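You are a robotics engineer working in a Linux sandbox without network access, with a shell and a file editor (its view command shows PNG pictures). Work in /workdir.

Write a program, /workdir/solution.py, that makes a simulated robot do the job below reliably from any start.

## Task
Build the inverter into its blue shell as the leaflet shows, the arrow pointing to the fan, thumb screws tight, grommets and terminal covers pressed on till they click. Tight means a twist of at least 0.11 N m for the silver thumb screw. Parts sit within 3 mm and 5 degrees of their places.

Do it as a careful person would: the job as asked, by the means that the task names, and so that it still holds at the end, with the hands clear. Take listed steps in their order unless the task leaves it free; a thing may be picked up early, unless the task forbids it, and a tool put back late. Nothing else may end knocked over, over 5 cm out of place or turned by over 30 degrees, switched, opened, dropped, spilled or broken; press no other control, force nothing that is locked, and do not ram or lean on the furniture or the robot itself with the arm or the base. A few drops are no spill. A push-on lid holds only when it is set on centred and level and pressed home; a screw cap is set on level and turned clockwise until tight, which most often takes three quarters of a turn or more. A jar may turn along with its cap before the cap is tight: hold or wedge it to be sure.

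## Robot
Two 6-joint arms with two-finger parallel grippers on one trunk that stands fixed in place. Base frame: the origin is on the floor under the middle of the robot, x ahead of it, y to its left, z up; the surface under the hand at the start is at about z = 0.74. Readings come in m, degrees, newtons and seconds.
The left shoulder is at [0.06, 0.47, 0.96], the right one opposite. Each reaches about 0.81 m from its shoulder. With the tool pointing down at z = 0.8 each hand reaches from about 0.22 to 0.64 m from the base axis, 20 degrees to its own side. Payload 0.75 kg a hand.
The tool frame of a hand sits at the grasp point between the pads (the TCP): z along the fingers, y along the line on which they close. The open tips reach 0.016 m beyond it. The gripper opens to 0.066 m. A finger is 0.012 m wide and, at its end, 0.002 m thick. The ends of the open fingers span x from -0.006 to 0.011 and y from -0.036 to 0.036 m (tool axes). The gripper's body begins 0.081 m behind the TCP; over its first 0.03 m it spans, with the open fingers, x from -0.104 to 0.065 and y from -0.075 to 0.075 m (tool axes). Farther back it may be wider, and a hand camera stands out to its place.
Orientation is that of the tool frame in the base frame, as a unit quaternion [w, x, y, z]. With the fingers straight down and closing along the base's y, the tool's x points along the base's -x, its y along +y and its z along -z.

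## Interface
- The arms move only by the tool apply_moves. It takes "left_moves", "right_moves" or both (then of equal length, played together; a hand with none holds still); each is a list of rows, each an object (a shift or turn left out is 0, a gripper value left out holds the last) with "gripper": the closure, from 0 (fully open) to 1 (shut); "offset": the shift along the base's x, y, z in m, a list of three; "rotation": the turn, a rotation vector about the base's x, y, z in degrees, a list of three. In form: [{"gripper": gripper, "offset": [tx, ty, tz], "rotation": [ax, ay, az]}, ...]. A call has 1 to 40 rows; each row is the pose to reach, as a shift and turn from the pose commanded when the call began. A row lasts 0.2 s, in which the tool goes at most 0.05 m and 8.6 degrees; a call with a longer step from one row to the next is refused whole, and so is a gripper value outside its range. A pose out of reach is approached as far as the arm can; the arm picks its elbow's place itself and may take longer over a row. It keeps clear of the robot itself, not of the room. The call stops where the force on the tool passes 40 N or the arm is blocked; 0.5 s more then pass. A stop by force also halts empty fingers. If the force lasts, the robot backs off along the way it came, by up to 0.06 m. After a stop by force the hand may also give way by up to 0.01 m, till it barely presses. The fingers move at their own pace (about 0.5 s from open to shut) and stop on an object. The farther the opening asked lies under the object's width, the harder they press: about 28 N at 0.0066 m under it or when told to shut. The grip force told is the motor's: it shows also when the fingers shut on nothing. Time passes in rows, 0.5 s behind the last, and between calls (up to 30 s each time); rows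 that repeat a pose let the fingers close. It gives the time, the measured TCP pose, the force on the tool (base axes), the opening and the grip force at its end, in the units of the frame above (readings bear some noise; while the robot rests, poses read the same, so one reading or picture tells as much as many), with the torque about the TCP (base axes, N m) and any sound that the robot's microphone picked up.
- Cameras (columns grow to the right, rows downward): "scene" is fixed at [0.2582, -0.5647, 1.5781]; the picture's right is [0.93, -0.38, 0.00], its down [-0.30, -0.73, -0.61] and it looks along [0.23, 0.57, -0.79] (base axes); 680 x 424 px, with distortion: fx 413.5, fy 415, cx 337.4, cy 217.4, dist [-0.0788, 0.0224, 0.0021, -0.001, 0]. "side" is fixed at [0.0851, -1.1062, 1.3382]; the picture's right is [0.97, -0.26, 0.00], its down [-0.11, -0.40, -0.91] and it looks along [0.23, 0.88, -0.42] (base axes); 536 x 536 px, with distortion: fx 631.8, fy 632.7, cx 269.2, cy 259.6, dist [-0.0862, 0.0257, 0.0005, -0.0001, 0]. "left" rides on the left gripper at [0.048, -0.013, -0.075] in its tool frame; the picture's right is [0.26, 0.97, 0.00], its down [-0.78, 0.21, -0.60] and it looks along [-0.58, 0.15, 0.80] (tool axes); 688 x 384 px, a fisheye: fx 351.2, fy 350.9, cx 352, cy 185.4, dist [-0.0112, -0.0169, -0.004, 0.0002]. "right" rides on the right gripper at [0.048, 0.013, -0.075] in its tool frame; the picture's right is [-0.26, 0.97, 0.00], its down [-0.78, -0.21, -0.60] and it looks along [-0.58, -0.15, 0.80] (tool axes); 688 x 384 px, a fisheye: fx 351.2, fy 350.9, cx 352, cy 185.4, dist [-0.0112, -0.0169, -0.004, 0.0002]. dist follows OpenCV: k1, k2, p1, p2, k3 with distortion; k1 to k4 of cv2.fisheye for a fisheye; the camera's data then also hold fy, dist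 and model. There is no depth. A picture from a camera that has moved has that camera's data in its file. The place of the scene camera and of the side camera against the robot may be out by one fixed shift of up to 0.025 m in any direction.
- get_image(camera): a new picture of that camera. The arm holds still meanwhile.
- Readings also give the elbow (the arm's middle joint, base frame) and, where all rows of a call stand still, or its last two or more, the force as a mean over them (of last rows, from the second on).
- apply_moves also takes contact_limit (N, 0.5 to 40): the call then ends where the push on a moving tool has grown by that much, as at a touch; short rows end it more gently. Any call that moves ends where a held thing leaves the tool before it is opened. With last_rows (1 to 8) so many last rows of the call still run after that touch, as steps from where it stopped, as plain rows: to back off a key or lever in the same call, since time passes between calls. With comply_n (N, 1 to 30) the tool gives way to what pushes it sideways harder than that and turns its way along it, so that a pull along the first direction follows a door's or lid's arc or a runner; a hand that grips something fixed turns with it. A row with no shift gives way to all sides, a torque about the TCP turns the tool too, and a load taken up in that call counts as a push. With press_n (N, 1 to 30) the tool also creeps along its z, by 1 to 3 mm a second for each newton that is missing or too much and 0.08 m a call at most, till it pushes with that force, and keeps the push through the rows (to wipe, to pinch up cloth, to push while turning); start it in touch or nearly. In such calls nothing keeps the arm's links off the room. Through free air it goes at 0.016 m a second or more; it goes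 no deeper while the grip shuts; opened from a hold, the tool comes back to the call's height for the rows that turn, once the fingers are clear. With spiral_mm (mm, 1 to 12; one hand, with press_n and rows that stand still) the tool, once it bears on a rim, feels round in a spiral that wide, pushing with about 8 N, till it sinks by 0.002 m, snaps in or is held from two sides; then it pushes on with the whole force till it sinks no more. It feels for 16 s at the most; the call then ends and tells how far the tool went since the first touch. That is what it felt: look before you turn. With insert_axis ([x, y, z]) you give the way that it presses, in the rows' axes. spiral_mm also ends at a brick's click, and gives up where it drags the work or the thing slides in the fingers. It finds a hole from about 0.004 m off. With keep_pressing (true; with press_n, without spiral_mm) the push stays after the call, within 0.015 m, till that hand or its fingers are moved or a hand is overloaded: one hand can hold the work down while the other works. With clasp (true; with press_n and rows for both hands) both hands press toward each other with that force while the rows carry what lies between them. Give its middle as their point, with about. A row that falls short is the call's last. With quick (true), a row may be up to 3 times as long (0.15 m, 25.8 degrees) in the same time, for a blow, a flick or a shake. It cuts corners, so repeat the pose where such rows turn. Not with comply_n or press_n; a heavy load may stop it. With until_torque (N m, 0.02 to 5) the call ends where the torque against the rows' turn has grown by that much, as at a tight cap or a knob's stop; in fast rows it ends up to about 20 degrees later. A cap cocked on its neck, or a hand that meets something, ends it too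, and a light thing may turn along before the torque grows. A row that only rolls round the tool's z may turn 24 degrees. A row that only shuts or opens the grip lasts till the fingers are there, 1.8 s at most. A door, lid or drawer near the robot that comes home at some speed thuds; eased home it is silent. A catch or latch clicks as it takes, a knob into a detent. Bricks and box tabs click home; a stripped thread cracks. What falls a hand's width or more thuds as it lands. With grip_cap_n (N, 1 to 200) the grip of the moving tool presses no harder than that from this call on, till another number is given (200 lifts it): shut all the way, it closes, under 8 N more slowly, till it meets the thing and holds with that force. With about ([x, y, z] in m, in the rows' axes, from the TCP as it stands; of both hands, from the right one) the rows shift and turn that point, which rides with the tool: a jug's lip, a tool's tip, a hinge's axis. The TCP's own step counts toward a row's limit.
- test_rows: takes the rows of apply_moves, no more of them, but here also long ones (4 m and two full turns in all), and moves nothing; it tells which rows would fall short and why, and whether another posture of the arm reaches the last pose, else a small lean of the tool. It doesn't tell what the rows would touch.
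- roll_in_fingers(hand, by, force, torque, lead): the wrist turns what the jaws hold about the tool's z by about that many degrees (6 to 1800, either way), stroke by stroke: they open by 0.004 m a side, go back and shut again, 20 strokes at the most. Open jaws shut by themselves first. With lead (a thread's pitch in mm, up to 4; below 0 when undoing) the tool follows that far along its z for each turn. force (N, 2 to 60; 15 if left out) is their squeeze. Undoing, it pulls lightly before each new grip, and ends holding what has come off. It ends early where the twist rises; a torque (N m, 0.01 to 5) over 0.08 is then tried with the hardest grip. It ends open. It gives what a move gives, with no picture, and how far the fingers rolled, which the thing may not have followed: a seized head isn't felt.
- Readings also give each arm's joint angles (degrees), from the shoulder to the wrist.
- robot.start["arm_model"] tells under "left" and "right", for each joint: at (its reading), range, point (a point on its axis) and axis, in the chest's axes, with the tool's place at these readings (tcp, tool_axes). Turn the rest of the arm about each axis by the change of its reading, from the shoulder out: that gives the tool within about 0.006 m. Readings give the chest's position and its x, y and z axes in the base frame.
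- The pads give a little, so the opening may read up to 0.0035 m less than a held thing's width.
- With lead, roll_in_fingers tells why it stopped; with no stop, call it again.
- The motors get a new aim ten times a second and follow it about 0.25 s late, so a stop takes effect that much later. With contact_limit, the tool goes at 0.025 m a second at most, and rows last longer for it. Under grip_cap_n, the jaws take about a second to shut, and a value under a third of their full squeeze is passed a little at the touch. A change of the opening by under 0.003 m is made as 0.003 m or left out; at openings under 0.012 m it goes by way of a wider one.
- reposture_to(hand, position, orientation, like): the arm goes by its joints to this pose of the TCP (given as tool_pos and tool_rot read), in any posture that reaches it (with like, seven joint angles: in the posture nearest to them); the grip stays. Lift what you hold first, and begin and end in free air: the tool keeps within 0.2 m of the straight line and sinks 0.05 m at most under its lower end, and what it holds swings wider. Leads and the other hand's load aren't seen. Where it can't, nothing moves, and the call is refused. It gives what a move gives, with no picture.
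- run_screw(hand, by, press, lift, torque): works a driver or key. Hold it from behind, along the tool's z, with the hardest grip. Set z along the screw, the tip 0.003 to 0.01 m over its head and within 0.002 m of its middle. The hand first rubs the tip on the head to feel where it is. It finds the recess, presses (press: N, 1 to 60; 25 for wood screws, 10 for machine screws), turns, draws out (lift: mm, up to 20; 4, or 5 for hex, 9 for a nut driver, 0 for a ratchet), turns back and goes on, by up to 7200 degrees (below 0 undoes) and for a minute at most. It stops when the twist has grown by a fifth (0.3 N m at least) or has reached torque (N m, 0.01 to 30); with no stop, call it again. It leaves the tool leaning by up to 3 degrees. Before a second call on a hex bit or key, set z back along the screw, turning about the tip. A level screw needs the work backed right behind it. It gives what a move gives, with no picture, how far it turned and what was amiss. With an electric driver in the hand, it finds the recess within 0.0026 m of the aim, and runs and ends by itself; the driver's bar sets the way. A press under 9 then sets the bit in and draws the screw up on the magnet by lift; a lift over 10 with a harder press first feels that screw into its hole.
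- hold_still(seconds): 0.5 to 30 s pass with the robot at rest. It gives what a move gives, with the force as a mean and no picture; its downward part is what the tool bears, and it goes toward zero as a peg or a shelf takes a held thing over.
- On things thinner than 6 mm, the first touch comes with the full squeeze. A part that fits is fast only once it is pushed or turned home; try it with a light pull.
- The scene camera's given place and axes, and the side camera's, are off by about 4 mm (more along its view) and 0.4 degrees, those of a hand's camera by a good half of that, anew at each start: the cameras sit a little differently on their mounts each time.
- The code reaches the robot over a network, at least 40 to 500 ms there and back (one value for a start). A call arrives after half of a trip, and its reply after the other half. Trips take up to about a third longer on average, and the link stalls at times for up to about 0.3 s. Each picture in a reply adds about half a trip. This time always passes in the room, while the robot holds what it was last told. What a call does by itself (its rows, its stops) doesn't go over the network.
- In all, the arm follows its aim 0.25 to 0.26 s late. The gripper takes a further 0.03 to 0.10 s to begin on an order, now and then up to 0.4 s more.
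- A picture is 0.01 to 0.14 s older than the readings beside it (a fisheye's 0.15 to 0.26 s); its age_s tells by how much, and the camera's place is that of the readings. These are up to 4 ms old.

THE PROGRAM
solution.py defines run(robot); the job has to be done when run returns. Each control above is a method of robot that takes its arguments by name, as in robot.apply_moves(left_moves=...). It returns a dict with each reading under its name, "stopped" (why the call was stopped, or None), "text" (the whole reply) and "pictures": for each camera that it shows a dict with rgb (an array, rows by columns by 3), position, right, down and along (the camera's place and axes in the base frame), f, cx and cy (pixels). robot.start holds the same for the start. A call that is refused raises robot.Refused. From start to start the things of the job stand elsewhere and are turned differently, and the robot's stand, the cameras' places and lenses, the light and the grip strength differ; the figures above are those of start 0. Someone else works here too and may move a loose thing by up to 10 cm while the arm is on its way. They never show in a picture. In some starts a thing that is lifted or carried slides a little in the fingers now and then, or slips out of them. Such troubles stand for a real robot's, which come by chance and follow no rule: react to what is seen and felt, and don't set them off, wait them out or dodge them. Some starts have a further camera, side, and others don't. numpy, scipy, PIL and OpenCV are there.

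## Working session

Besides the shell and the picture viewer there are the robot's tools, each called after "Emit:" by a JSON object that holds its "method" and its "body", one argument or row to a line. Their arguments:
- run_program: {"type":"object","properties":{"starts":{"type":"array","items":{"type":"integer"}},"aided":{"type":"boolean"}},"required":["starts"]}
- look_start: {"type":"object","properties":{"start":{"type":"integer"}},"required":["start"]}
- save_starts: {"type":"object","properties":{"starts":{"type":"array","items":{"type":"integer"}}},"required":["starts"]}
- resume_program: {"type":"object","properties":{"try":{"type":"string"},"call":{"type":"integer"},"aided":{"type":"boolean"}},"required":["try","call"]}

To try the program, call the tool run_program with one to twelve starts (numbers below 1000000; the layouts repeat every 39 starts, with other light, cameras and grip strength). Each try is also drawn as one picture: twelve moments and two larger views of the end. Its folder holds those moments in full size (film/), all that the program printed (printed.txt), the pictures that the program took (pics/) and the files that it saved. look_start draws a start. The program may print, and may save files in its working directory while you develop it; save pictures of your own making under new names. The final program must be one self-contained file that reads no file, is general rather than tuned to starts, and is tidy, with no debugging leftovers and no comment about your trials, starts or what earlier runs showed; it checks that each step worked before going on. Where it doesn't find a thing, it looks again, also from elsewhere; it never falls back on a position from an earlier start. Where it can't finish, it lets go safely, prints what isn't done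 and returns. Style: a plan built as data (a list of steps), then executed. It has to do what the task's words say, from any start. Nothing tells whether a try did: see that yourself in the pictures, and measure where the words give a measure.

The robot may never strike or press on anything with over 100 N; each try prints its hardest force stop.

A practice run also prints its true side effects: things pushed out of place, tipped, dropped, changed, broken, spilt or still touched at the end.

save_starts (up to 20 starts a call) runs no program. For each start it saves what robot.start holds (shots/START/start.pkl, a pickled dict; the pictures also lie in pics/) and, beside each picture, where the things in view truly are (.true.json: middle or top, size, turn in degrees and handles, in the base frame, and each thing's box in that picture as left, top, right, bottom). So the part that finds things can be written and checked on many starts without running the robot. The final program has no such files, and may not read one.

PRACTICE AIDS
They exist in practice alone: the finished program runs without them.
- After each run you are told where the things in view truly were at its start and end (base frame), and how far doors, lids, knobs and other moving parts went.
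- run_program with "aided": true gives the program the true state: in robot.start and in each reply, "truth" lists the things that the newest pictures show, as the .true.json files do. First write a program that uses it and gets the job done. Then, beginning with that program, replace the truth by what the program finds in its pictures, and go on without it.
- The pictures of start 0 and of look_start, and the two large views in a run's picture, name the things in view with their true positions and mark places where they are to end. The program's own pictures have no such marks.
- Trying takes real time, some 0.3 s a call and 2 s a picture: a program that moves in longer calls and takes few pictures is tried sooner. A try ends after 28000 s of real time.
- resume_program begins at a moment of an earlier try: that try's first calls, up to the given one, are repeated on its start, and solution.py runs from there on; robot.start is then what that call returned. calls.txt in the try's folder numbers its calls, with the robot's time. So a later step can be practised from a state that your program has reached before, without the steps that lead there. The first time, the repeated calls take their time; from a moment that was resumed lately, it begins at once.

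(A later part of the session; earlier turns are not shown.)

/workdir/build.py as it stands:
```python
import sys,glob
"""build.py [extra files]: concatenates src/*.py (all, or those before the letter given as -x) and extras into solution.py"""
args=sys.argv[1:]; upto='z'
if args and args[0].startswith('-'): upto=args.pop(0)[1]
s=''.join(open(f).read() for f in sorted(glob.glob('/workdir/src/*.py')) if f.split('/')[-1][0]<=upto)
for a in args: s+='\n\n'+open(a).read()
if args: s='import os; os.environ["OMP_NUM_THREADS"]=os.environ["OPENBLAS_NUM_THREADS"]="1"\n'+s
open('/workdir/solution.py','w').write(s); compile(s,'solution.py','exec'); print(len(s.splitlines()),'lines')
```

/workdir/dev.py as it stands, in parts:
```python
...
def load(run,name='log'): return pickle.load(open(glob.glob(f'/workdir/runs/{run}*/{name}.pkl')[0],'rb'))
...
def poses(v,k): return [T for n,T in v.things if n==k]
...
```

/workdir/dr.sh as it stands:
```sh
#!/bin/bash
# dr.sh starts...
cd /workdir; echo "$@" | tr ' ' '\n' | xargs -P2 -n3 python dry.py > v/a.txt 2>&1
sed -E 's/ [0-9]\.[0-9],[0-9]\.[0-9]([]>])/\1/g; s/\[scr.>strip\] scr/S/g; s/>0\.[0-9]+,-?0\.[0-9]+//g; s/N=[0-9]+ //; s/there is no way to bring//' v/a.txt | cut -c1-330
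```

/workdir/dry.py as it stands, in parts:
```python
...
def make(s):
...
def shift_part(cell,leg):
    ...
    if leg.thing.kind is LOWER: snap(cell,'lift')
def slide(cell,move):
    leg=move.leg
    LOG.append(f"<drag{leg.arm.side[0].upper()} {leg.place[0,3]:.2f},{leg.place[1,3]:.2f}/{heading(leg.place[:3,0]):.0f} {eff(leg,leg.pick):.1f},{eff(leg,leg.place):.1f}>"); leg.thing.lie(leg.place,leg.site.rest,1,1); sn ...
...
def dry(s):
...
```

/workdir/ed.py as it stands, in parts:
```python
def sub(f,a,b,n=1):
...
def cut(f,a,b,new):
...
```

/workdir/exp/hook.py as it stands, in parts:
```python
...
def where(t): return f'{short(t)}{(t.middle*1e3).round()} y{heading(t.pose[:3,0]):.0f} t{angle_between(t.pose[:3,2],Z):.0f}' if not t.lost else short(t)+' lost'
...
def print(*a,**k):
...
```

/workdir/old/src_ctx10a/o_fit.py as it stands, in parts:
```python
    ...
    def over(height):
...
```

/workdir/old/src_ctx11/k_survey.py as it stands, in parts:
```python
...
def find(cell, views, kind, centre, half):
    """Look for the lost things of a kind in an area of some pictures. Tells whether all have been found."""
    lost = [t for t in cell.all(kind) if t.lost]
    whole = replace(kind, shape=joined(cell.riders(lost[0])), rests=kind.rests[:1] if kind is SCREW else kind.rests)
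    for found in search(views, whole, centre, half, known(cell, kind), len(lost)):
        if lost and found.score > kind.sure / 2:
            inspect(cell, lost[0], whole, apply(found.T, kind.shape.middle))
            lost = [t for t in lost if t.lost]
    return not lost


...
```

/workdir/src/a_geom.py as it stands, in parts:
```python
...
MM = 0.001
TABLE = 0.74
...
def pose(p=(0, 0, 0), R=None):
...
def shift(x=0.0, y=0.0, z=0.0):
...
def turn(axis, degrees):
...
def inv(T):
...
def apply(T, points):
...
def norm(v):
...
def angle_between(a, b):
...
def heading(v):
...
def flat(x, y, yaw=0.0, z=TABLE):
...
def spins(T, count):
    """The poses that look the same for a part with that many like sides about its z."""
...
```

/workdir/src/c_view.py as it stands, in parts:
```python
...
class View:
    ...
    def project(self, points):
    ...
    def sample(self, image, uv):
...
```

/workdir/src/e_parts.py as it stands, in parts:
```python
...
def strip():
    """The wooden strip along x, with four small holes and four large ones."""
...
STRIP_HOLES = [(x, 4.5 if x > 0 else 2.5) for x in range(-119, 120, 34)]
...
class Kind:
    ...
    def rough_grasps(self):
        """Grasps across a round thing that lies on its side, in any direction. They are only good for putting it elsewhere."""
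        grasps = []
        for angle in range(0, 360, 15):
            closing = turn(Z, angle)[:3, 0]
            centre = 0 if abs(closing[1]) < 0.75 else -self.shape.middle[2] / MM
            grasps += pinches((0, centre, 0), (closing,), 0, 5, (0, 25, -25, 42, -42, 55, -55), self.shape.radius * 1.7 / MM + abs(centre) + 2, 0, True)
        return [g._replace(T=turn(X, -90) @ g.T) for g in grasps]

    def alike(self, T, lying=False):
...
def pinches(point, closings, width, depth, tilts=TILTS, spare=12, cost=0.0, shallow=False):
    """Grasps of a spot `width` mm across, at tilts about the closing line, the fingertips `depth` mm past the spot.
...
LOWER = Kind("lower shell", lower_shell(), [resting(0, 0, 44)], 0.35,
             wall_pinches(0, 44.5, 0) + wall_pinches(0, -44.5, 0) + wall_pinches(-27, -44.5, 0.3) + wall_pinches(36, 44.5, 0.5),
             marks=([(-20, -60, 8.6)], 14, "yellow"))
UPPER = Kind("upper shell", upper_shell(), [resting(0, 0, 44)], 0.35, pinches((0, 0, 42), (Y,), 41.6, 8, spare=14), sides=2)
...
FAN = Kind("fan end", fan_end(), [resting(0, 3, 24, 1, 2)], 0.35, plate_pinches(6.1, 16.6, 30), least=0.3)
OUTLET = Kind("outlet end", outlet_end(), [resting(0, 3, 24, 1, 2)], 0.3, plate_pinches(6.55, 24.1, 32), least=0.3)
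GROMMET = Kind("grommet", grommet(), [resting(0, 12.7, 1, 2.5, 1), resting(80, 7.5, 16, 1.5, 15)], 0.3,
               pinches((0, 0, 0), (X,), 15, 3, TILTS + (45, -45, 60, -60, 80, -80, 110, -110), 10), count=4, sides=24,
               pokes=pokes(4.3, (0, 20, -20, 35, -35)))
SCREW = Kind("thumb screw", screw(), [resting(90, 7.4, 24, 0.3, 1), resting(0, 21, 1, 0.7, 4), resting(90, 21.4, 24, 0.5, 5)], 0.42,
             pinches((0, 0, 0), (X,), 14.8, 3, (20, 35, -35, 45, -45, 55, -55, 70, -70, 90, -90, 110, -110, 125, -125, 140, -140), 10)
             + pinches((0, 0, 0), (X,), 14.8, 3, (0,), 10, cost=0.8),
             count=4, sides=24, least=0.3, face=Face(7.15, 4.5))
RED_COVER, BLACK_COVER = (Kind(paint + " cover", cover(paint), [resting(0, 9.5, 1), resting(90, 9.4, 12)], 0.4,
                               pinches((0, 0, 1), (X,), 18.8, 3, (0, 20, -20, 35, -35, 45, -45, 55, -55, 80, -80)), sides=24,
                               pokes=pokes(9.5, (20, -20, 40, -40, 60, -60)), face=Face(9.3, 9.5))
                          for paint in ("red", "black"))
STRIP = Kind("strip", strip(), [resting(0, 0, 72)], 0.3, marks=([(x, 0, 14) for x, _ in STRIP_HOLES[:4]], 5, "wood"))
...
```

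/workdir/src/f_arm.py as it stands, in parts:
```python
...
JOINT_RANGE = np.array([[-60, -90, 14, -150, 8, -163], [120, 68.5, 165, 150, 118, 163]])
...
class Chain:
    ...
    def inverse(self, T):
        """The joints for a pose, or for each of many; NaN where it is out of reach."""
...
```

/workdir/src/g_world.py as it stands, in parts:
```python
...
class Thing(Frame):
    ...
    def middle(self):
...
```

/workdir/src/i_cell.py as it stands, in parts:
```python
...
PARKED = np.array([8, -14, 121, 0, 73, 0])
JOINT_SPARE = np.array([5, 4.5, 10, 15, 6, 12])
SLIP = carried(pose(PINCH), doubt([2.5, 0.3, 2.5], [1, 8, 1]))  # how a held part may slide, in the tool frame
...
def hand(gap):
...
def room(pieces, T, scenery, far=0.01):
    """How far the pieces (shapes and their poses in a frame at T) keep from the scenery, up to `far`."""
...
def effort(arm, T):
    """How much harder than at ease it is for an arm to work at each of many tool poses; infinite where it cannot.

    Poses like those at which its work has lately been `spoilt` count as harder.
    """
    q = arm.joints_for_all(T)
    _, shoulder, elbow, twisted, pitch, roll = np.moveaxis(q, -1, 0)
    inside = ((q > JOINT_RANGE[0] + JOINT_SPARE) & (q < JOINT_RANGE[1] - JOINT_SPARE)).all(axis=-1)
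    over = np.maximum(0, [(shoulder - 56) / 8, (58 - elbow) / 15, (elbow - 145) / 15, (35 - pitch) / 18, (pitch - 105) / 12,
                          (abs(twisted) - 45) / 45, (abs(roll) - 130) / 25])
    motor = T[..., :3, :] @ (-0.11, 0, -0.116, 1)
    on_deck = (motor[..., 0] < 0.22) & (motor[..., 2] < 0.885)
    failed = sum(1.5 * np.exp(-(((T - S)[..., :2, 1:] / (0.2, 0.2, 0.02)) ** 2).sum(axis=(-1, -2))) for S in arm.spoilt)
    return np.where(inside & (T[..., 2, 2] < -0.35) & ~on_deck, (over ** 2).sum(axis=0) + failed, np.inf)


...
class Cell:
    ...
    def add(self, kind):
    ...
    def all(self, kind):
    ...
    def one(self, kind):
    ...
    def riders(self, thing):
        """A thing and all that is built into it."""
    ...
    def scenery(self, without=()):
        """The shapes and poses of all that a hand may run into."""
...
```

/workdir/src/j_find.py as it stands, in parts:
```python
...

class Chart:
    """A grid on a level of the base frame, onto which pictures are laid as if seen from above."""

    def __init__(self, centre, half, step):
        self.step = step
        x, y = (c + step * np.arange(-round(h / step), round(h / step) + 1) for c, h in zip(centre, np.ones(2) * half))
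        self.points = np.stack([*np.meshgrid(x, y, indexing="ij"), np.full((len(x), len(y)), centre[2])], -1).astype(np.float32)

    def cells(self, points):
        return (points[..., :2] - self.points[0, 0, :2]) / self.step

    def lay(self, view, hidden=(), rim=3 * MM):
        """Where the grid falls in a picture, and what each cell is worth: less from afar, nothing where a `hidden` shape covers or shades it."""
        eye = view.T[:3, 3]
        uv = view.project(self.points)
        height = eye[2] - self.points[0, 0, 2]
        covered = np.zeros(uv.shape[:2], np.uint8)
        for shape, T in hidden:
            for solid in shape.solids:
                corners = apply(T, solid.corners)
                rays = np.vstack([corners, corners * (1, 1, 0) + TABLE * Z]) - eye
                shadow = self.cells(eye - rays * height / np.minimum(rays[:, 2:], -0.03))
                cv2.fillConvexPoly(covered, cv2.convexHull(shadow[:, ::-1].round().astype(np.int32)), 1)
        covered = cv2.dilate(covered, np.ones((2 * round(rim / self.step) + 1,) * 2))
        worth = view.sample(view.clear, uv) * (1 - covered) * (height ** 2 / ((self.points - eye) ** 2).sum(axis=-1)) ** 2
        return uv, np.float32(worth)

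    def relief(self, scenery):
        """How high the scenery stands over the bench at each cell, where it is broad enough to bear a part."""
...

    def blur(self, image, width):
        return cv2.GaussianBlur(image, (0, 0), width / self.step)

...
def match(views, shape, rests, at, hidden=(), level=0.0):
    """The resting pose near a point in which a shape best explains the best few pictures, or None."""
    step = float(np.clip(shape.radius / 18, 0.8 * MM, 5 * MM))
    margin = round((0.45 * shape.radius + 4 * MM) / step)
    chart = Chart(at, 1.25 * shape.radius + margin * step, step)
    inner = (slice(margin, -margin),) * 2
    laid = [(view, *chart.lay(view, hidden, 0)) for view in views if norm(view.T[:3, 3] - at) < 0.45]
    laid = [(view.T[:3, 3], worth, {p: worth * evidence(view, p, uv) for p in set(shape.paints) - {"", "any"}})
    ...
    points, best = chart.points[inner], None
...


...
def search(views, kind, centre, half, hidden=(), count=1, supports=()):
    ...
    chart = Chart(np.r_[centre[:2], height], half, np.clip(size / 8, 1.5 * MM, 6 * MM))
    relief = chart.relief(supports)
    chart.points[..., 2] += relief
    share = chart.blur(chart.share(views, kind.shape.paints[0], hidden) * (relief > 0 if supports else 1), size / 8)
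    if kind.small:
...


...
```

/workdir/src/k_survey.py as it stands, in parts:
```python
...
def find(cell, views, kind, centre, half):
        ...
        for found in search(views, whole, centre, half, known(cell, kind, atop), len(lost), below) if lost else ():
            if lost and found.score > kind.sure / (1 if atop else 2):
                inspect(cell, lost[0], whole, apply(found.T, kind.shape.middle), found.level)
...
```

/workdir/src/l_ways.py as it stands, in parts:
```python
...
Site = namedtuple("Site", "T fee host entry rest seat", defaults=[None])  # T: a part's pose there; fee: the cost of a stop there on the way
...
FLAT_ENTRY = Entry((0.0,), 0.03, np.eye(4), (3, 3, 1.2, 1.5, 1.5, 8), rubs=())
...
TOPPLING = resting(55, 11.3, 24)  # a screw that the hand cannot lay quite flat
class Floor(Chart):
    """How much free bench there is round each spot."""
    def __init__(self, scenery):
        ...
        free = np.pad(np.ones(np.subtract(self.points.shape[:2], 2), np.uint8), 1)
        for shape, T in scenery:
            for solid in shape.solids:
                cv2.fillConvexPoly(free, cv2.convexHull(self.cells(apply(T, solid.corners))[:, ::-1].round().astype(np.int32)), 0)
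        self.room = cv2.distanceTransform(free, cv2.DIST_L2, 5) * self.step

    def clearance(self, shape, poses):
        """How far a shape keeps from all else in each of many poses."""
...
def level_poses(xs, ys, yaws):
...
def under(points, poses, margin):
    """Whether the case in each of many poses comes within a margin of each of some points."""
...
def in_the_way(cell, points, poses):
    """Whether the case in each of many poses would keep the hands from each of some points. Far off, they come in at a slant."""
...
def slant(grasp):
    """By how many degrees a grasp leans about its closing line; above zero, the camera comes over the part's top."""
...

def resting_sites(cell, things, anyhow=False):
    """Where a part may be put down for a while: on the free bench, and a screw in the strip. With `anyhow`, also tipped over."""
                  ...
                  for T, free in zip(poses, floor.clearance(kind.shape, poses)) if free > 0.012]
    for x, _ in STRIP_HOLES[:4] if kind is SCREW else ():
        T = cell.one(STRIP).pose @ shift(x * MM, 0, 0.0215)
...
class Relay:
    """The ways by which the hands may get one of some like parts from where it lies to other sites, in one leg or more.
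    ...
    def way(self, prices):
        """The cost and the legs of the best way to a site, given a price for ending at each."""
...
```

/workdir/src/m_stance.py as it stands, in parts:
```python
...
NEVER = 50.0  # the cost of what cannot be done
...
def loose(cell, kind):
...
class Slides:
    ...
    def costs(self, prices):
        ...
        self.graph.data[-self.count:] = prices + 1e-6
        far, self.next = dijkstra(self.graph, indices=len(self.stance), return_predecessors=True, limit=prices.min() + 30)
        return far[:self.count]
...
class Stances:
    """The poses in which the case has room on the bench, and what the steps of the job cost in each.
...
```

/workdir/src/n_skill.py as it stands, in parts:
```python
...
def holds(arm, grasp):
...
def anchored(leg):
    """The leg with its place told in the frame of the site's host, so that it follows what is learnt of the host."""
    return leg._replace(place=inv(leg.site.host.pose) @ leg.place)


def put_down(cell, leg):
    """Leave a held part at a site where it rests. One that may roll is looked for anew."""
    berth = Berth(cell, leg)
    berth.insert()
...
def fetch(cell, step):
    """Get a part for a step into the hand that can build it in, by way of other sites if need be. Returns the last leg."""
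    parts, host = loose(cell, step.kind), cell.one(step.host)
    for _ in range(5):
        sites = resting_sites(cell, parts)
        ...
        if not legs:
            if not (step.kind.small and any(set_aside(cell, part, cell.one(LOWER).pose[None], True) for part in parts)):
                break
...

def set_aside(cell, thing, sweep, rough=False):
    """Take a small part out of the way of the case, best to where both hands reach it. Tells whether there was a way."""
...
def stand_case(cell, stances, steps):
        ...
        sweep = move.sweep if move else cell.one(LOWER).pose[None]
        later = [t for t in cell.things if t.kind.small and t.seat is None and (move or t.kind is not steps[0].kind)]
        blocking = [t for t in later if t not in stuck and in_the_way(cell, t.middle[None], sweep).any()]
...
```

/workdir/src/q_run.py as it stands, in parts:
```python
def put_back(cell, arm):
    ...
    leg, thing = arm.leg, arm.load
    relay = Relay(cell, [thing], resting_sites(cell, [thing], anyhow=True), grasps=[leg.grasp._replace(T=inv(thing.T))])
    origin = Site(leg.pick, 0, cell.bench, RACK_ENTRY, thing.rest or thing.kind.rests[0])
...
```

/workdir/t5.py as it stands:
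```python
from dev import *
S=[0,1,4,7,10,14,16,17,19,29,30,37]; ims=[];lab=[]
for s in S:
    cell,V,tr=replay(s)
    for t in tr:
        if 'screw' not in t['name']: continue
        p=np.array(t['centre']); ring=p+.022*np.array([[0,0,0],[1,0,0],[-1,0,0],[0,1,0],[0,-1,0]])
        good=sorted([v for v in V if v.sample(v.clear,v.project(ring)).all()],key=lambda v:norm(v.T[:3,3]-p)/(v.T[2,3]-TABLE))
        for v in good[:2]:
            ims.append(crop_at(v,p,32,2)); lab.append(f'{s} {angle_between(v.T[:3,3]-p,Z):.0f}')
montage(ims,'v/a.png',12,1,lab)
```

```bash
cd /workdir && cat > /tmp/x.py <<'EOF'
from ed import *
sub('j_find','''    """A grid on a level of the base frame, onto which pictures are laid as if seen from above."""

    def __init__(self, centre, half, step):
        self.step = step
''','''    """A grid on a level of the base frame, onto which pictures are laid as if seen from above.

    `ground` is how high over the bench the support of what is looked for lies.
    """

    def __init__(self, centre, half, step, ground=0.0):
        self.step, self.level, self.ground = step, centre[2], ground
''')
cut('j_find','        eye = view.T[:3, 3]\n        uv = view.project(self.points)','    def blur(','''        eye, uv, tops = view.T[:3, 3], view.project(self.points), np.full(self.points.shape[:2], -1, np.float32)
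        height = eye[2] - self.level
        for corners in by_height(hidden):
            rays = np.vstack([corners, corners * (1, 1, 0) + TABLE * Z]) - eye
            self.fill(tops, eye - rays * height / np.minimum(rays[:, 2:], -0.03), corners[:, 2].max() - TABLE)
        free = cv2.dilate(tops, np.ones((2 * round(rim / self.step) + 1,) * 2)) < self.ground - MM
        return uv, np.float32(view.sample(view.clear, uv) * free * (height ** 2 / ((self.points - eye) ** 2).sum(axis=-1)) ** 2)

    def fill(self, image, points, value):
        cv2.fillConvexPoly(image, cv2.convexHull(self.cells(points)[:, ::-1].round().astype(np.int32)), value)

    def drape(self, scenery):
        """Raise the grid by the height of the scenery, where that is broad enough to bear a part."""
        heights, broad = np.zeros(self.points.shape[:2], np.float32), np.ones((1 + 2 * round(4 * MM / self.step),) * 2)
        for corners in by_height(scenery):
            self.fill(heights, corners, corners[:, 2].max() - TABLE)
        self.ground = cv2.morphologyEx(cv2.morphologyEx(heights, cv2.MORPH_CLOSE, broad), cv2.MORPH_OPEN, broad)
        self.points[..., 2] += self.ground

''')
sub('j_find','''class Chart:''','''def by_height(scenery):
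    """The corners of each solid of some scenery, the lowest first."""
    return sorted((apply(T, solid.corners) for shape, T in scenery for solid in shape.solids), key=lambda corners: corners[:, 2].max())


class Chart:''')
sub('j_find','margin * step, step)\n','margin * step, step, level)\n')
sub('j_find','''    relief = chart.relief(supports)
    chart.points[..., 2] += relief
''','''    chart.drape(supports)
''')
sub('j_find','(relief > 0 if supports else 1)','(chart.ground > 0 if supports else 1)')
sub('l_ways','''        for shape, T in scenery:
            for solid in shape.solids:
                cv2.fillConvexPoly(free, cv2.convexHull(self.cells(apply(T, solid.corners))[:, ::-1].round().astype(np.int32)), 0)
''','''        for corners in by_height(scenery):
            self.fill(free, corners, 0)
''')
EOF
cat ed.py; PYTHONPATH=$PYTHONPATH:. python /tmp/x.py && python build.py && PYTHONPATH=$PYTHONPATH:. python /tmp/t5.py
```

```text
def sub(f,a,b,n=1):
    f='/workdir/src/'+f+'.py' if '/' not in f and '.' not in f else f
    s=open(f).read(); assert a in s,(f,a); assert n!=1 or s.count(a)==1,(f,a,s.count(a)); open(f,'w').write(s.replace(a,b))
def cut(f,a,b,new):
    f='/workdir/src/'+f+'.py' if '/' not in f and '.' not in f else f
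    s=open(f).read(); i=s.index(a); j=s.index(b,i+1) if b else len(s); open(f,'w').write(s[:i]+new+s[j:])
2892 lines
035_start1 140 1 (414, -67) 0.09@[407, -60, 809]
035_start1 140 2 (414, -67) 0.03@[406, -58, 809]
035_start12 251 1 (371, -130) 
035_start12 251 2 (371, -130) -0.03@[371, -124, 810]
035_start12 310 1 (383, -131) 0.17@[383, -125, 809]
035_start12 310 2 (383, -131) 0.15@[383, -125, 809]
035_start2 191 1 (437, 63) 0.31@[436, 71, 810]
035_start2 191 2 (437, 63) 0.20@[436, 70, 810]
035_start3 127 1 (412, 71) 0.13@[390, 113, 762]
035_start3 127 2 (412, 71) 0.08@[388, 113, 762] 0.00@[355, -22, 752] 0.00@[398, 38, 796]
035_start6 107 1 (376, -16) 0.36@[376, -11, 811]
035_start6 107 2 (376, -16) 0.24@[376, -11, 811]
035_start6 342 1 (306, 212) 
035_start6 342 2 (306, 212) 
037_start2 235 1 (436, 52) 
037_start2 235 2 (436, 52) 
```

```bash
cd /workdir && ./dr.sh 17 37 29 34; cut -c1-900 v/a.txt | grep -A1 TROUBLE | grep -v TROUBLE | cut -c1-700
```

```text
17 157 36s worst=0.2 [sheL/150] groL [groR] groL [scrR] [sheL/90] [groR] groR NOWAY [sheL/90] NOWAY [sheL/120] NOWAY [sheL/150] NOWAY [sheL/-165] NOWAY TROUBLE  the grommet 
   0.434,-0.043 ax-60 [0.3 0.1][inf inf] | 0.642,0.177 ax0 [0.3 inf][inf inf] held [inf inf]
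34 174 44s worst=1.9 groL [sheL/-90] groR [scrL>strip] [sheL/15] groL [groR] groL linL cirL-15 theL fanR30 <dragL 0.46,0.00/-90> outR uppR30 scrR20 scrR55 scrR55:0.4,1.3 scrL55:1.9,1.1 [covR] redL-45 NOWAY <dragL 0.47,0.06/-90> NOWAY <dragL 0.52,0.10/-90> NOWAY <dragL 0.52,0.06/-75> NOWAY <dragL 0.55,0.08/-60> NOWAY TROUBLE  the
   0.777,-0.331 ax0 [inf inf][inf inf] | 0.508,0.207 ax120 [ 0. inf][ 0. inf] held [inf inf]
37 222 61s worst=3.1 groL groL [sheL/-90] groL groL:1.6,0.0 linL [sheL/0] cirL [padL] theL fanR40 <dragL 0.46,0.12/-90> outR20:0.2,1.3 [sheR] uppL30:3.1,0.3 scrR45 scrL55:1.1,0.9 [scrR] scrR45 NOWAY <dragL 0.52,0.16/30> NOWAY <dragL 0.53,0.18/75> NOWAY <dragL 0.49,0.14/90> NOWAY <dragL 0.47,0.20/90> NOWAY TROUBLE  the thumb scre
   0.337,0.240 ax-112 [ 0. inf][inf inf] | 0.433,0.099 ax0 [0.1 0.6][0.5 1.3] held [inf inf]
29 222 37s worst=0.4 [covR] groL groL [sheL/-135] groL [sheL/0] groL linL cirL [padL] theL fanR30 [covR] NOWAY NOWAY NOWAY NOWAY NOWAY TROUBLE  the outlet end 
   0.570,-0.176 ax0 [inf 0.1][inf 0.1] | 0.612,0.100 ax0 [inf inf][inf inf] held [ inf 0.12]
   0.434,-0.043 ax-60 [0.3 0.1][inf inf] | 0.642,0.177 ax0 [0.3 inf][inf inf] held [inf inf]
   0.777,-0.331 ax0 [inf inf][inf inf] | 0.508,0.207 ax120 [ 0. inf][ 0. inf] held [inf inf]
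   0.337,0.240 ax-112 [ 0. inf][inf inf] | 0.433,0.099 ax0 [0.1 0.6][0.5 1.3] held [inf inf]
   0.570,-0.176 ax0 [inf 0.1][inf 0.1] | 0.612,0.100 ax0 [inf inf][inf inf] held [ inf 0.12]
```

```bash
cd /workdir && cat > /tmp/t6.py <<'EOF'
from dry import *
for s,kind,p in ((17,GROMMET,(.434,-.043)),(37,SCREW,(.337,.240))):
    cell=make(s); t=min(cell.all(kind),key=lambda t:norm(t.pose[:2,3]-p)); S=cell.one(STRIP).pose
    L=inv(S)@t.pose; print(s,'strip',S[:2,3],heading(S[:3,0]),'local',L[:3,3]*1e3,'axis',heading(L[:3,2]))
    print(' near',[(o.name,round(1e3*room([(t.shape,np.eye(4))],t.pose,[(o.shape,o.pose)],.06))) for o in cell.things if o is not t and room([(t.shape,np.eye(4))],t.pose,[(o.shape,o.pose)],.06)<.059])
    for name,G in (('fine',kind.grasps),('rough',kind.rough_grasps)):
        r=Relay(cell,[t],[],grasps=G); out=[]
        sc=cell.scenery([t])
        for row,k in np.argwhere(np.isfinite(r.cost).any(axis=1)):
            g=G[k]; T=shift(z=.002)@r.poses[row]@g.T; jaws,body=hand(g.opening)
            out.append((min(room([jaws],pose(a)@T,sc,.006) for a in (0*Z,.014*Z,-.008*T[:3,2],-.02*T[:3,2],-.04*T[:3,2])),min(room([body],pose(a)@T,sc,.012) for a in (0*Z,-.04*T[:3,2])),r.cost[row,:,k].min(),heading((inv(S)@T)[:3,1]),angle_between(T[:3,2],-Z),g.opening))
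        print(' ',name,len(out)); [print('    ',np.round(np.array(o)*(1e3,1e3,1,1,1,1),1)) for o in sorted(out,key=lambda o:-min(o[:2]))[:5]]
print(np.round([a.chain.inverse(flat(.777,-.331,h)@RED_COVER.rests[0].T@g.T) for a in make(34).arms[1:] for h in (10,190) for g in RED_COVER.grasps]))
EOF
PYTHONPATH=$PYTHONPATH:. python /tmp/t6.py | grep -v nan; ls shots | tr '\n' ' '; ls runs | grep -E "start(17|37|29|34)$"
```

```text
17 strip [0.41 0.02] 90.0 local [-63.  -24.    7.5] axis -150.0
 near [('grommet', 36), ('thumb screw', 45), ('thumb screw', 24), ('strip', 2)]
  fine 8
     [ -3.3   1.4   0.8 120.   50.   25. ]
     [ -3.5  12.    0.4 -60.   35.   25. ]
     [ -3.5  12.    0.4 120.   35.   25. ]
     [ -4.1  12.    0.2 120.    0.   25. ]
     [ -4.2  12.    0.1 120.   20.   25. ]
  rough 77
     [ 0.4 12.   1.7 -0.4 10.  29.3]
     [  0.2  12.    1.3 -15.4  10.   25.2]
     [ -0.1  12.    1.  179.6  10.   29.3]
     [ -0.4  12.    1.  164.6  10.   25.2]
     [ -1.3  12.    0.3 -15.4  32.8  25.2]
37 strip [0.36 0.17] 90.0 local [69.97 23.43  7.4 ] axis 158.00000000000003
 near [('strip', 2)]
  fine 12
     [  -4.2   12.     0.4 -112.    35.    24.8]
     [-4.2 12.   0.7 68.  35.  24.8]
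     [-4.3 12.   1.1 68.  45.  24.8]
     [-4.8 12.   0.  68.   0.  24.8]
     [-4.9 12.   0.1 68.  20.  24.8]
  rough 79
     [-0.  12.   1.2 -7.  25.  34.3]
     [-0.3 12.   0.4  8.  25.  34.3]
     [-1.1 12.   0.2 23.  25.  27.8]
     [-1.2 12.   0.  -7.   0.  34.3]
     [ -1.4  12.    0.5 173.    0.   34.3]
0 1 10 11 12 13 14 15 16 17 18 19 2 20 21 22 23 24 25 26 27 28 29 3 30 31 32 33 34 35 36 37 38 4 5 6 7 8 9 027_start17
027_start29
027_start37
```

```bash
cd /workdir && cat > /tmp/x.py <<'EOF'
from ed import *
cut('e_parts','''        grasps = []
        for angle in range(0, 360, 15):''','''        return [g._replace(T=turn(X, -90)''','''        grasps = []
        for angle, aside in itertools.product(range(0, 360, 15), (0, 3, -3)):
            closing, across = turn(Z, angle)[:3, :2].T
            centre = 0 if abs(closing[1]) < 0.75 else -self.shape.middle[2] / MM
            grasps += pinches(centre * Y + aside * across, (closing,), 0, 5, (0, 25, -25, 42, -42, 55, -55),
                              self.shape.radius * 1.7 / MM + abs(centre) + 2, abs(aside) / 6, True)
''')
cut('n_skill','def set_aside(','def slide(','''def rough_grasps(cell, thing):
    """The best few rough grasps on a thing, if it lies on its side."""
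    if not (thing.rest and thing.rest.lying):
        return []
    costs = Relay(cell, [thing], [], grasps=thing.kind.rough_grasps).holds(vetted=True).min(axis=0)
    return [thing.kind.rough_grasps[k] for k in np.argsort(costs)[:8] if np.isfinite(costs[k])]


def set_aside(cell, thing, sweep, roughly=False):
    """Take a small part out of the way of the case, best to where both hands reach it. Tells whether there was a way."""
    sites = [site for site in resting_sites(cell, [thing]) if not roughly or site.rest.lying]
    grasps = rough_grasps(cell, thing) if roughly else thing.kind.grasps
    if not (sites and grasps):
        return False
    points, proper = np.array([site.T[:3, 3] for site in sites]), Relay(cell, [thing], sites)
    reach = np.minimum(np.minimum.reduceat(proper.cost.min(axis=2), proper.first)[1:], 3).sum(axis=1) / 2
    prices = proper.fees[1:] + np.where([site.host is cell.bench for site in sites], 3 + reach + under(points, sweep, 0.07).any(axis=0), 0)
    prices[in_the_way(cell, points, sweep).any(axis=0)] = np.inf
    _, legs = (Relay(cell, [thing], sites, grasps=grasps) if roughly else proper).way(prices)
    if legs:
        shift_part(cell, legs[0])
    return bool(legs) or not roughly and set_aside(cell, thing, sweep, True)


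''')
sub('k_survey','found.score > kind.sure / (1 if atop else 2)','found.score > kind.sure / 2')
sub('i_cell','JOINT_SPARE = np.array([5, 4.5,','JOINT_SPARE = np.array([5, 2.5,')
sub('i_cell','[(shoulder - 56) / 8, (58','[(shoulder - 56) / 8, (shoulder - 63) / 1.2, (58')
sub('i_cell','''(35 - pitch) / 18, (pitch - 105) / 12,
                          (abs''','''(35 - pitch) / 18,
                          (pitch - 105) / 12, (abs''')
EOF
PYTHONPATH=$PYTHONPATH:. python /tmp/x.py && python build.py && ./dr.sh 17 37 34 29
```

```text
2903 lines
29 192 40s worst=0.4 [covR] groL groL [sheL/-135] groL [sheL/0] groL linL cirL [padL] theL fanR30 [covR] NOWAY NOWAY NOWAY NOWAY NOWAY TROUBLE  the outlet end 
   0.570,-0.176 ax0 [inf 0.1][inf 0.1] | 0.612,0.100 ax0 [inf inf][inf inf] held [ inf 0.12]
17 158 51s worst=1.2 [sheL/150] groL [groR] groL [scrR] [sheL/90] [groR] groR [groR*] [groR*] [groR*] [groR*] [groR*] NOWAY [sheR/15] [groL] groR [scrL>strip] [sheR/90] linL [sheL/60] [sheL/0] cirL15 [padL] theL-15 fanR40:0.7,1.2 <dragL 0.51,-0.06/-90> outR-10 uppR30 scrR20 <dragR 0.51,0.00/-90> scrL55 [scrR*] scrR55 [scrR*] [sc
37 218 42s worst=3.1 groL groL [sheL/-90] groL groL:1.6,0.0 linL [sheL/0] cirL [padL] theL fanR40 <dragL 0.46,0.12/-90> outR20:0.2,1.3 [sheR] uppL30:3.1,0.3 scrR45 scrL55:1.1,0.9 [scrR] scrR45 [scrL*] [scrR] scrL45 [covR] redL-45 [covR] blaL-45
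34 218 42s worst=1.9 groL [sheL/-90] groR [scrL>strip] [sheL/15] groL [groR] groL linL cirL-15 theL fanR30 <dragL 0.46,0.00/-90> outR uppR30 scrR20 scrR55 scrR55:0.4,1.3 scrL55:1.9,1.1 [covR] redL-45 NOWAY <dragL 0.47,0.06/-90> NOWAY <dragL 0.52,0.10/-90> NOWAY <dragL 0.52,0.06/-75> NOWAY <dragL 0.55,0.08/-60> NOWAY TROUBLE  the
   0.777,-0.331 ax0 [inf inf][inf inf] | 0.508,0.207 ax120 [ 0. inf][ 0. inf] held [inf inf]
```

View /workdir/v/dry29.png

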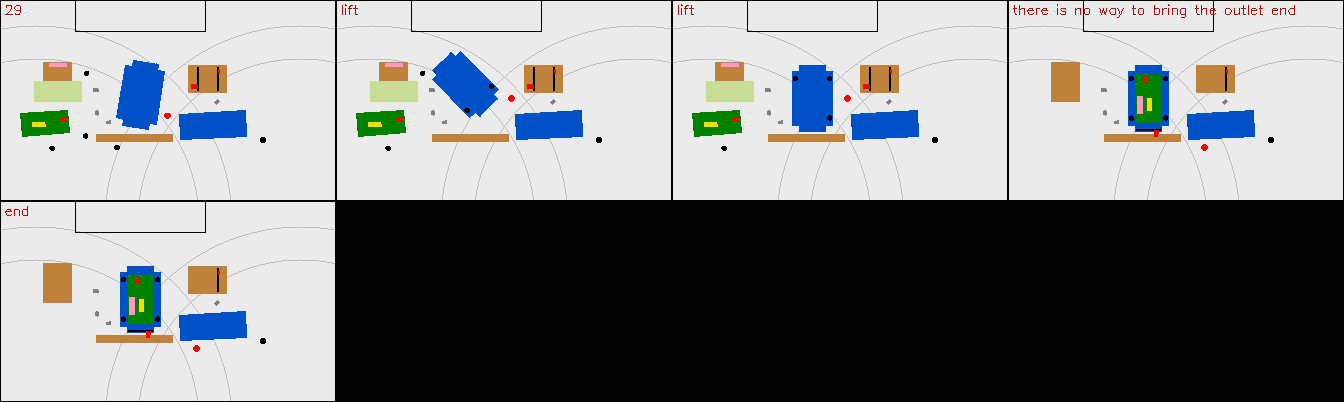

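```bash
cd /workdir && cat > /tmp/t6.py <<'EOF'
from dry import *
import dev,sys as _s
old=dev.Stances.move
def mv(self,steps,stuck):
    def tr(f,ev,arg):
        if ev=='return' and f.f_code.co_name=='move': L=f.f_locals; h=L['here']; print('   move',steps[0].kind.name,len(stuck),'value %.1f moving %.1f best %.1f'%(L['value'][h],L['moving'][h],L['prices'].min()),L['self'].poses[L['prices'].argmin()][:2,3],round(heading(L['self'].poses[L['prices'].argmin()][:3,0])), arg and (arg.leg.place[:2,3].round(2),round(heading(arg.leg.place[:3,0]))))
        return tr if f.f_code.co_name=='move' else None
    _s.settrace(tr)
    try: return old(self,steps,stuck)
    finally: _s.settrace(None)
dev.Stances.move=mv
o2=dev.set_aside
def sa(cell,t,sw,*a): r=o2(cell,t,sw,*a); print('   aside',t.name,t.pose[:2,3].round(3),a,r); return r
dev.set_aside=sa
dry(29)
a=make(34).arms[1]; JOINT_RANGE[1,1]=90
for g in BLACK_COVER.grasps:
    q=a.chain.inverse(spins(flat(.777,-.331,0)@RED_COVER.rests[0].T,24)@g.T)
    if np.isfinite(q).any(): print(slant(g),q[np.nanargmin(q[:,1])].round(1))
print([x for x in json.load(open(glob.glob('shots/34/pics/*scene.true.json')[0]))['things'] if 'cover' in x['name']] if 0 else '')
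EOF
PYTHONPATH=$PYTHONPATH:. python /tmp/t6.py 2>&1 | cut -c1-200 | tail -42
```

```text
   move grommet 0 value 47.8 moving 49.9 best 47.8 [0.51 0.08] 120 None
   aside red cover [ 0.5  -0.03] () True
   move grommet 0 value 46.4 moving 48.5 best 46.4 [0.52 0.1 ] 135 None
   move grommet 0 value 45.5 moving 47.5 best 45.4 [0.55 0.14] 45 None
   move grommet 0 value 93.5 moving 44.6 best 42.5 [0.52 0.1 ] -15 (array([0.55, 0.14]), -135)
   move grommet 0 value 44.3 moving 44.5 best 42.5 [0.5 0.1] 0 None
   move grommet 0 value 92.3 moving 43.4 best 41.4 [0.5 0.1] 0 (array([0.5, 0.1]), 0)
   move grommet 0 value 40.7 moving 42.7 best 40.7 [0.5 0.1] 0 None
   move liner 0 value 39.8 moving 41.8 best 39.8 [0.5 0.1] 0 None
   move circuit board 0 value 39.6 moving 41.6 best 39.6 [0.5 0.1] 0 None
   move thermal pad 0 value 39.4 moving 39.4 best 39.4 [0.5 0.1] 0 None
   move fan end 0 value 34.5 moving 34.5 best 34.5 [0.5 0.1] 0 None
   move outlet end 0 value 73.0 moving 33.7 best 29.4 [0.5  0.08] -90 (array([0.5 , 0.08]), -75)
   aside red cover [ 0.33 -0.1 ] () True
   move outlet end 0 value 116.3 moving inf best 29.5 [ 0.6 -0.3] 180 None
   move outlet end 0 value 166.3 moving inf best 29.5 [ 0.6 -0.3] 180 None
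   move outlet end 0 value 216.3 moving inf best 29.5 [ 0.6 -0.3] 180 None
   move outlet end 0 value 266.3 moving inf best 29.5 [ 0.6 -0.3] 180 None
   move outlet end 0 value 316.3 moving inf best 29.5 [ 0.6 -0.3] 180 None
29 192 N=3099 42s worst=0.4 [covR>0.50,-0.02 0.1,0.1] groL groL [sheL>0.55,0.14/-135 0.1,0.1] groL [sheL>0.50,0.10/0 0.1,0.2] groL linL cirL [padL>0.38,0.33 2.1,0.8] theL fanR30 [covR>0.32,-0.10 0.1,0
   0.570,-0.176 ax0 [inf 0.1][inf 0.1] | 0.612,0.100 ax0 [inf inf][inf inf] held [ inf 0.12]
45 [  13.9   69.3   42.4  -22.9   25.8 -149.3]
-45 [ 10.   69.5  41.    8.5  24.9 -11.3]
55 [  14.4   67.    53.6  -66.2   12.9 -105.9]
-55 [ 14.3  67.2  51.8 -59.8  13.5  67.5]
80 [  3.6  75.7  54.1 134.6  38.   33.7]
-80 [   3.7   74.6   54.8  134.3   37.6 -145.8]
```

```bash
cd /workdir && cat > /tmp/t6.py <<'EOF'
from dry import *
import dev,sys as _s
old=dev.Stances.move
def mv(self,steps,stuck):
    if steps[0].kind is not OUTLET or self.barred: return old(self,steps,stuck)
    seen=set()
    def tr(f,ev,arg):
        L=f.f_locals
        if f.f_code.co_name=='move' and 'later' in L and 'onward' in L and id(L['later']) not in seen and np.ndim(L['later']):
            seen.add(id(L['later'])); KEEP.append(L['later']); h=L['here']
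            if len(L['left'])==len(L['seats']): print('    ',L['step'].kind.name,'later %.1f best %.1f'%(L['later'][h],L['later'].min()),'held',L['held'].min(axis=1).round(1),len(stuck))
        return tr if f.f_code.co_name=='move' else None
    _s.settrace(tr)
    try: return old(self,steps,stuck)
    finally: _s.settrace(None); print()
KEEP=[]
dev.Stances.move=mv
dry(29)
EOF
PYTHONPATH=$PYTHONPATH:. python /tmp/t6.py 2>&1 | cut -c1-200 | head -14
```

```text
     black cover later 1.7 best 1.2 held [2.7 0. ] 0
     red cover later 3.2 best 2.6 held [0.4 0.1] 0
     thumb screw later 17.0 best 11.3 held [0. 0.] 0
     upper shell later 23.0 best 15.5 held [5.7 0. ] 0
     outlet end later 33.7 best 18.3 held [inf 0.1] 0

     black cover later 1.7 best 1.2 held [2.8 0. ] 0
     red cover later 3.2 best 2.5 held [0.1 0. ] 0
     thumb screw later 16.3 best 11.2 held [0. 0.] 0
     upper shell later 66.3 best 15.2 held [inf  0.] 0
     outlet end later 116.3 best 18.2 held [inf 0.1] 0

29 192 N=3099 39s worst=0.4 [covR>0.50,-0.02 0.1,0.1] groL groL [sheL>0.55,0.14/-135 0.1,0.1] groL [sheL>0.50,0.10/0 0.1,0.2] groL linL cirL [padL>0.38,0.33 2.1,0.8] theL fanR30 [covR>0.32,-0.10 0.1,0
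   0.570,-0.176 ax0 [inf 0.1][inf 0.1] | 0.612,0.100 ax0 [inf inf][inf inf] held [ inf 0.12]
```

```bash
cd /workdir && cat > /tmp/x.py <<'EOF'
from ed import *
sub('m_stance','limit=prices.min() + 30)','limit=prices.min() + 2 * NEVER)')
sub('e_parts','(0, 20, -20, 35, -35, 45, -45, 55, -55, 80, -80)), sides=24,','(0, 20, -20, 35, -35, 45, -45, 50, -50, 55, -55, 80, -80)), sides=24,')
sub('i_cell','JOINT_SPARE = np.array([5, 2.5, 10, 15, 6, 12])','JOINT_SPARE = np.array([5, 2.5, 10, 15, 5, 12])')
EOF
PYTHONPATH=$PYTHONPATH:. python /tmp/x.py && python build.py && ./dr.sh 29 34 8 17 26 32; grep -E "^(17|34)" v/a.txt | cut -c1-1200
```

```text
2903 lines
29 195 48s worst=0.5 [covR] groL groL [sheL/-135] groL [sheL/0] groL linL cirL [padL] theL fanR30 [covR] <dragL 0.50,0.08/-90> outR20 NOWAY <dragL 0.52,0.12/-135> NOWAY <dragL 0.52,0.12/-165> NOWAY <dragL 0.49,0.10/75> NOWAY [scrL] <dragL 0.52,0.16/75> NOWAY TROUBLE  the upper shell 
   0.404,-0.159 ax0 [inf  0.][inf  0.] | 0.520,0.160 ax0 [ 0. inf][ 0. inf] held [inf  0.]
17 159 55s worst=1.2 [sheL/150] groL [groR] groL [scrR] [sheL/90] [groR] groR [groR*] [groR*] [groR*] [groR*] [groR*] NOWAY [sheR/15] [groL] groR [scrL>strip] [sheR/90] linL [sheL/60] [sheL/0] cirL15 [padL] theL-15 fanR40:0.7,1.2 <dragL 0.51,-0.06/-90> outR-10 uppR30 scrR20 <dragR 0.51,0.00/-90> scrL55 [scrR*] scrR55 [scrR*] [sc
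34 195 41s worst=1.9 groL [sheL/-90] groR [scrL>strip] [sheL/15] groL [groR] groL linL cirL-15 theL fanR30 <dragL 0.46,0.00/-90> outR uppR30 scrR20 scrR55 scrR55:0.4,1.3 <dragL 0.53,0.08/0> scrL55:1.9,0.9 redR45 [covR] blaL45
26 229 59s worst=1.0 [scrL*] groL groL groL [scrL*] [sheL/0] groR linL cirL15 theL fanR-10 <dragL 0.42,0.08/-90> outR-10 uppR30 scrR55 [scrL] scrL45 [scrR] scrR45 [scrR] scrL45 <dragL 0.48,0.12/15> [covR] redL45 NOWAY <dragL 0.50,0.16/30> blaR45
8 198 52s worst=1.5 [scrL*] groR groL [sheL/0] groL groL linL cirL theL fanR-20 <dragL 0.44,0.02/-75> outR uppR30 scrR55 scrL55 [scrR] scrR45 [scrL] scrL45 <dragL 0.47,0.04/0> NOWAY <dragL 0.48,0.10/15> [covR] redL45:1.0,1.5 NOWAY <dragL 0.54,0.10/15> blaR45
32 236 57s worst=2.7 [scrR*] groR [sheR/-120] groR [groL] groL [sheL/0] [groR] groL linL [sheL/90] cirL15 theL-15 fanR [covR] <dragL 0.43,-0.04/105> outR20 uppR15 scrL55 scrR55 [scrR] scrR45 [scrR] scrR45 redR35:0.4,1.0 blaR-50:2.7,0.5
17 159 N=2797 55s worst=1.2 [sheL>0.57,0.10/150 0.6,0.3] groL [groR>0.38,0.03 0.1,0.1] groL [scrR>0.36,0.06 0.1,0.1] [sheL>0.54,-0.02/90 0.6,0.6] [groR>0.55,-0.38 0.4,0.6] groR [groR*>0.36,-0.05 1.3,0.3] [groR*>0.36,-0.05 0.0,0.0] [groR*>0.36,-0.05 0.0,0.0] [groR*>0.36,-0.05 0.0,0.0] [groR*>0.36,-0.05 0.0,0.0] NOWAY [sheR>0.57,-0.08/15 0.3,0.7] [groL>0.38,-0.15 0.4,1.0] groR [scrL>strip 0.8,0.6] [sheR>0.51,0.04/90 0.7,0.9] linL [sheL>0.55,0.10/60 0.1,0.2] [sheL>0.55,0.10/0 0.9,0.1] cirL15 [padL>0.50,0.40 0.8,0.8] theL-15 fanR40:0.7,1.2 <dragL 0.51,-0.06/-90 0.6,1.2> outR-10 uppR30 scrR20 <dragR 0.51,0.00/-90 0.6,0.9> scrL55 [scrR*>0.36,-0.05 0.2,0.2] scrR55 [scrR*>0.36,-0.01 0.9,0.5] [scrL>0.47,0.27 0.1,0.1] scrL45 redL-45 [covR>0.38,-0.15 0.1,0.1] blaL-45:1.0,0.7
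34 195 N=3084 41s worst=1.9 groL [sheL>0.50,0.02/-90 0.1,0.1] groR [scrL>strip 0.4,1.1] [sheL>0.51,0.10/15 0.3,0.6] groL [groR>0.32,0.08 0.6,0.3] groL linL cirL-15 theL fanR30 <dragL 0.46,0.00/-90 0.7,0.4> outR uppR30 scrR20 scrR55 scrR55:0.4,1.3 <dragL 0.53,0.08/0 0.6,0.5> scrL55:1.9,0.9 redR45 [covR>0.42,-0.10 4.4,0.8] blaL45
```

```bash
cd /workdir && cat > /tmp/x.py <<'EOF'
from ed import *
cut('l_ways','def resting_sites(','    for x, _ in STRIP_HOLES[:4] if kind is SCREW','''def strewn(cell):
    """The small parts that lie about."""
    return [t for t in cell.things if t.kind.small and t.seat is None and not t.lost]


def resting_sites(cell, things, at_once=False):
    """Where a part may be put down for a while: on the free bench, and a screw in the strip.

    Small parts can be cleared away for a shell, unless it has to be put down `at_once`; then a small part may also be tipped over.
    """
    kind, sites = things[0].kind, []
    moving = cell.riders(things[0]) if len(things) == 1 else []
    clearable = strewn(cell) if kind in (LOWER, UPPER) and not at_once else []
    floor, points = Floor(cell.scenery(moving + clearable) + cell.bounds), np.reshape([t.middle for t in clearable], (-1, 3))
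    tipped = kind.small and (at_once or kind is not SCREW and any(t.rest and t.rest.lying for t in things))
    for rest in [] if kind in (FAN, OUTLET) else kind.rests[:1] + [TOPPLING if kind is SCREW else kind.rests[-1]] * tipped:
        yaws = [0] if rest.turns == 1 else range(0, 360 if rest.lying else 360 // kind.sides, 30)
        apart = 0.035 if rest.lying else 0.025
        poses = level_poses(np.arange(0.225, 0.66, apart), np.arange(-0.4, 0.41, apart), yaws) @ rest.T
        fees = 2 + rest.lying + 8 * (rest is TOPPLING) + 4 * under(points, poses, 0.025).sum(axis=1)
        sites += [Site(T, fee + max(0, 1 - free / 0.05), cell.bench, FLAT_ENTRY, rest)
                  for T, fee, free in zip(poses, fees, floor.clearance(kind.shape, poses)) if free > 0.012]
''')
sub('q_run','anyhow=True','at_once=True')
sub('n_skill','''    parts, host = loose(cell, step.kind), cell.one(step.host)
    for _ in range(5):''','''    parts, host, case = loose(cell, step.kind), cell.one(step.host), cell.one(LOWER)
    for _ in range(8):''')
sub('n_skill','''set_aside(cell, part, cell.one(LOWER).pose[None], True) for part in parts)):''','''set_aside(cell, part, case.pose[None], True) for part in parts)):''')
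sub('n_skill','''            return leg
        else:
''','''            return leg
        elif blocking := [t for t in strewn(cell) if step.kind is UPPER and under(t.middle[None], legs[0].place[None], 0.025).any()]:
            if not set_aside(cell, blocking[0], np.array([case.pose, legs[0].place])):
                break
        else:
''')
sub('n_skill','''    """The best few rough grasps on a thing, if it lies on its side."""
    if not (thing.rest and thing.rest.lying):
        return []
''','''    """The best few rough grasps on a thing that lies on its side where no proper grasp can be had."""
    if not (thing.rest and thing.rest.lying) or np.isfinite(Relay(cell, [thing], []).holds(vetted=True)).any():
        return []
''')
sub('n_skill','''[t for t in cell.things if t.kind.small and t.seat is None and (move or t.kind is not steps[0].kind)]''','''[t for t in strewn(cell) if move or t.kind is not steps[0].kind]''')
EOF
PYTHONPATH=$PYTHONPATH:. python /tmp/x.py && python build.py && ./dr.sh 29 17 10 4 25 37
```

```text
2916 lines
29 193 44s worst=3.1 [covR] groL groL [sheL/-135] groL [sheL/0] groL linL cirL [padL] theL fanR30 [covR] <dragL 0.50,0.08/-90> outR20 [covR] [sheR] uppL30:3.1,0.3 scrL55 [scrR] scrR45 [scrL] scrL55:0.4,1.0 <dragL 0.51,0.18/75> [scrL] scrL55 redR45 blaR45
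4 193 44s worst=1.2 groL groL [sheL/90] [groL] groL [groL] groL linL [sheL/0] cirL theL fanR40 [scrR] [scrR>strip] [covR] <dragL 0.47,0.04/-105> outR-10 uppR30 scrL20 scrL55 [scrL] scrL45 [scrR*] scrL55:1.2,1.1 redL35:0.4,1.0 [covR] blaL-45
25 196 38s worst=2.8 groL groL [groL] groL [sheL/90] [groL] groL linL [sheL/0] cirL theL fanR40 [scrR] [covR] <dragL 0.46,0.04/-90> outR-10 uppR30 scrL55 scrL55:2.8,1.0 [scrL] scrL45 [scrL*] scrR55:0.4,1.1 redL-35:0.4,1.3 [covR] blaL-45
17 193 39s worst=1.2 [sheL/150] groL [groR] groL [scrR] [sheL/90] [groR] groR [groR*] NOWAY [sheR/15] [groL] groR [scrL>strip] [sheR/90] linL [sheL/60] [sheL/0] cirL15 [padL] theL-15 fanR40:0.7,1.2 <dragL 0.51,-0.06/-90> outR-10 uppR30 scrR20 <dragR 0.51,0.00/-90> scrL55 [scrR*] scrR55 [scrR*] [scrL] scrL45 redL-45 [covR] blaL-4
37 225 39s worst=1.6 groL groL [sheL/-90] groL groL:1.6,0.0 linL [sheL/0] cirL [padL] theL fanR40 <dragL 0.46,0.12/-90> outR20:0.2,1.3 [scrR] [sheR] uppL30 scrR45 scrL55:1.1,0.9 scrR55:0.4,1.1 [scrL*] [scrR] scrL45 [covR] redL-45 [covR] blaL-45
10 193 43s worst=2.7 [sheL/135] groL [groR] [sheL/90] groR [sheL/180] [groR] groL [scrL] [sheL/-90] [groR] groL linL cirL-15 [padL] theL30 <dragL 0.55,-0.02/-60> fanR40 [scrR>strip] [covR] <dragL 0.51,-0.06/-90> outR-10 uppR30 scrR20 scrR55 <dragL 0.55,0.08/0> scrR55:0.4,1.1 scrR55:2.7,1.1 redR45 blaR45:0.7,1.0
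```

```bash
cd /workdir && python build.py exp/hook.py && cat exp/skip.txt && (timeout 500 python mock.py 29 0.03 2>&1 | tail -8; grep -c . /tmp/mock/log.txt; grep -E "Traceback|Error|FAILED|STEP" /tmp/mock/log.txt | tr '\n' ';')
```

```text
3129 lines
{}
FAILED thumb screw enough
mock 29: robot 2147 s, real 83 s
844
STEP grommet 491;STEP liner 633;STEP circuit board 676;STEP thermal pad 742;STEP fan end 799;STEP outlet end 1055;STEP upper shell 1381;FAILED thumb screw enough;STEP thumb screw 1723;STEP red cover 1965;STEP black cover 2138;
```

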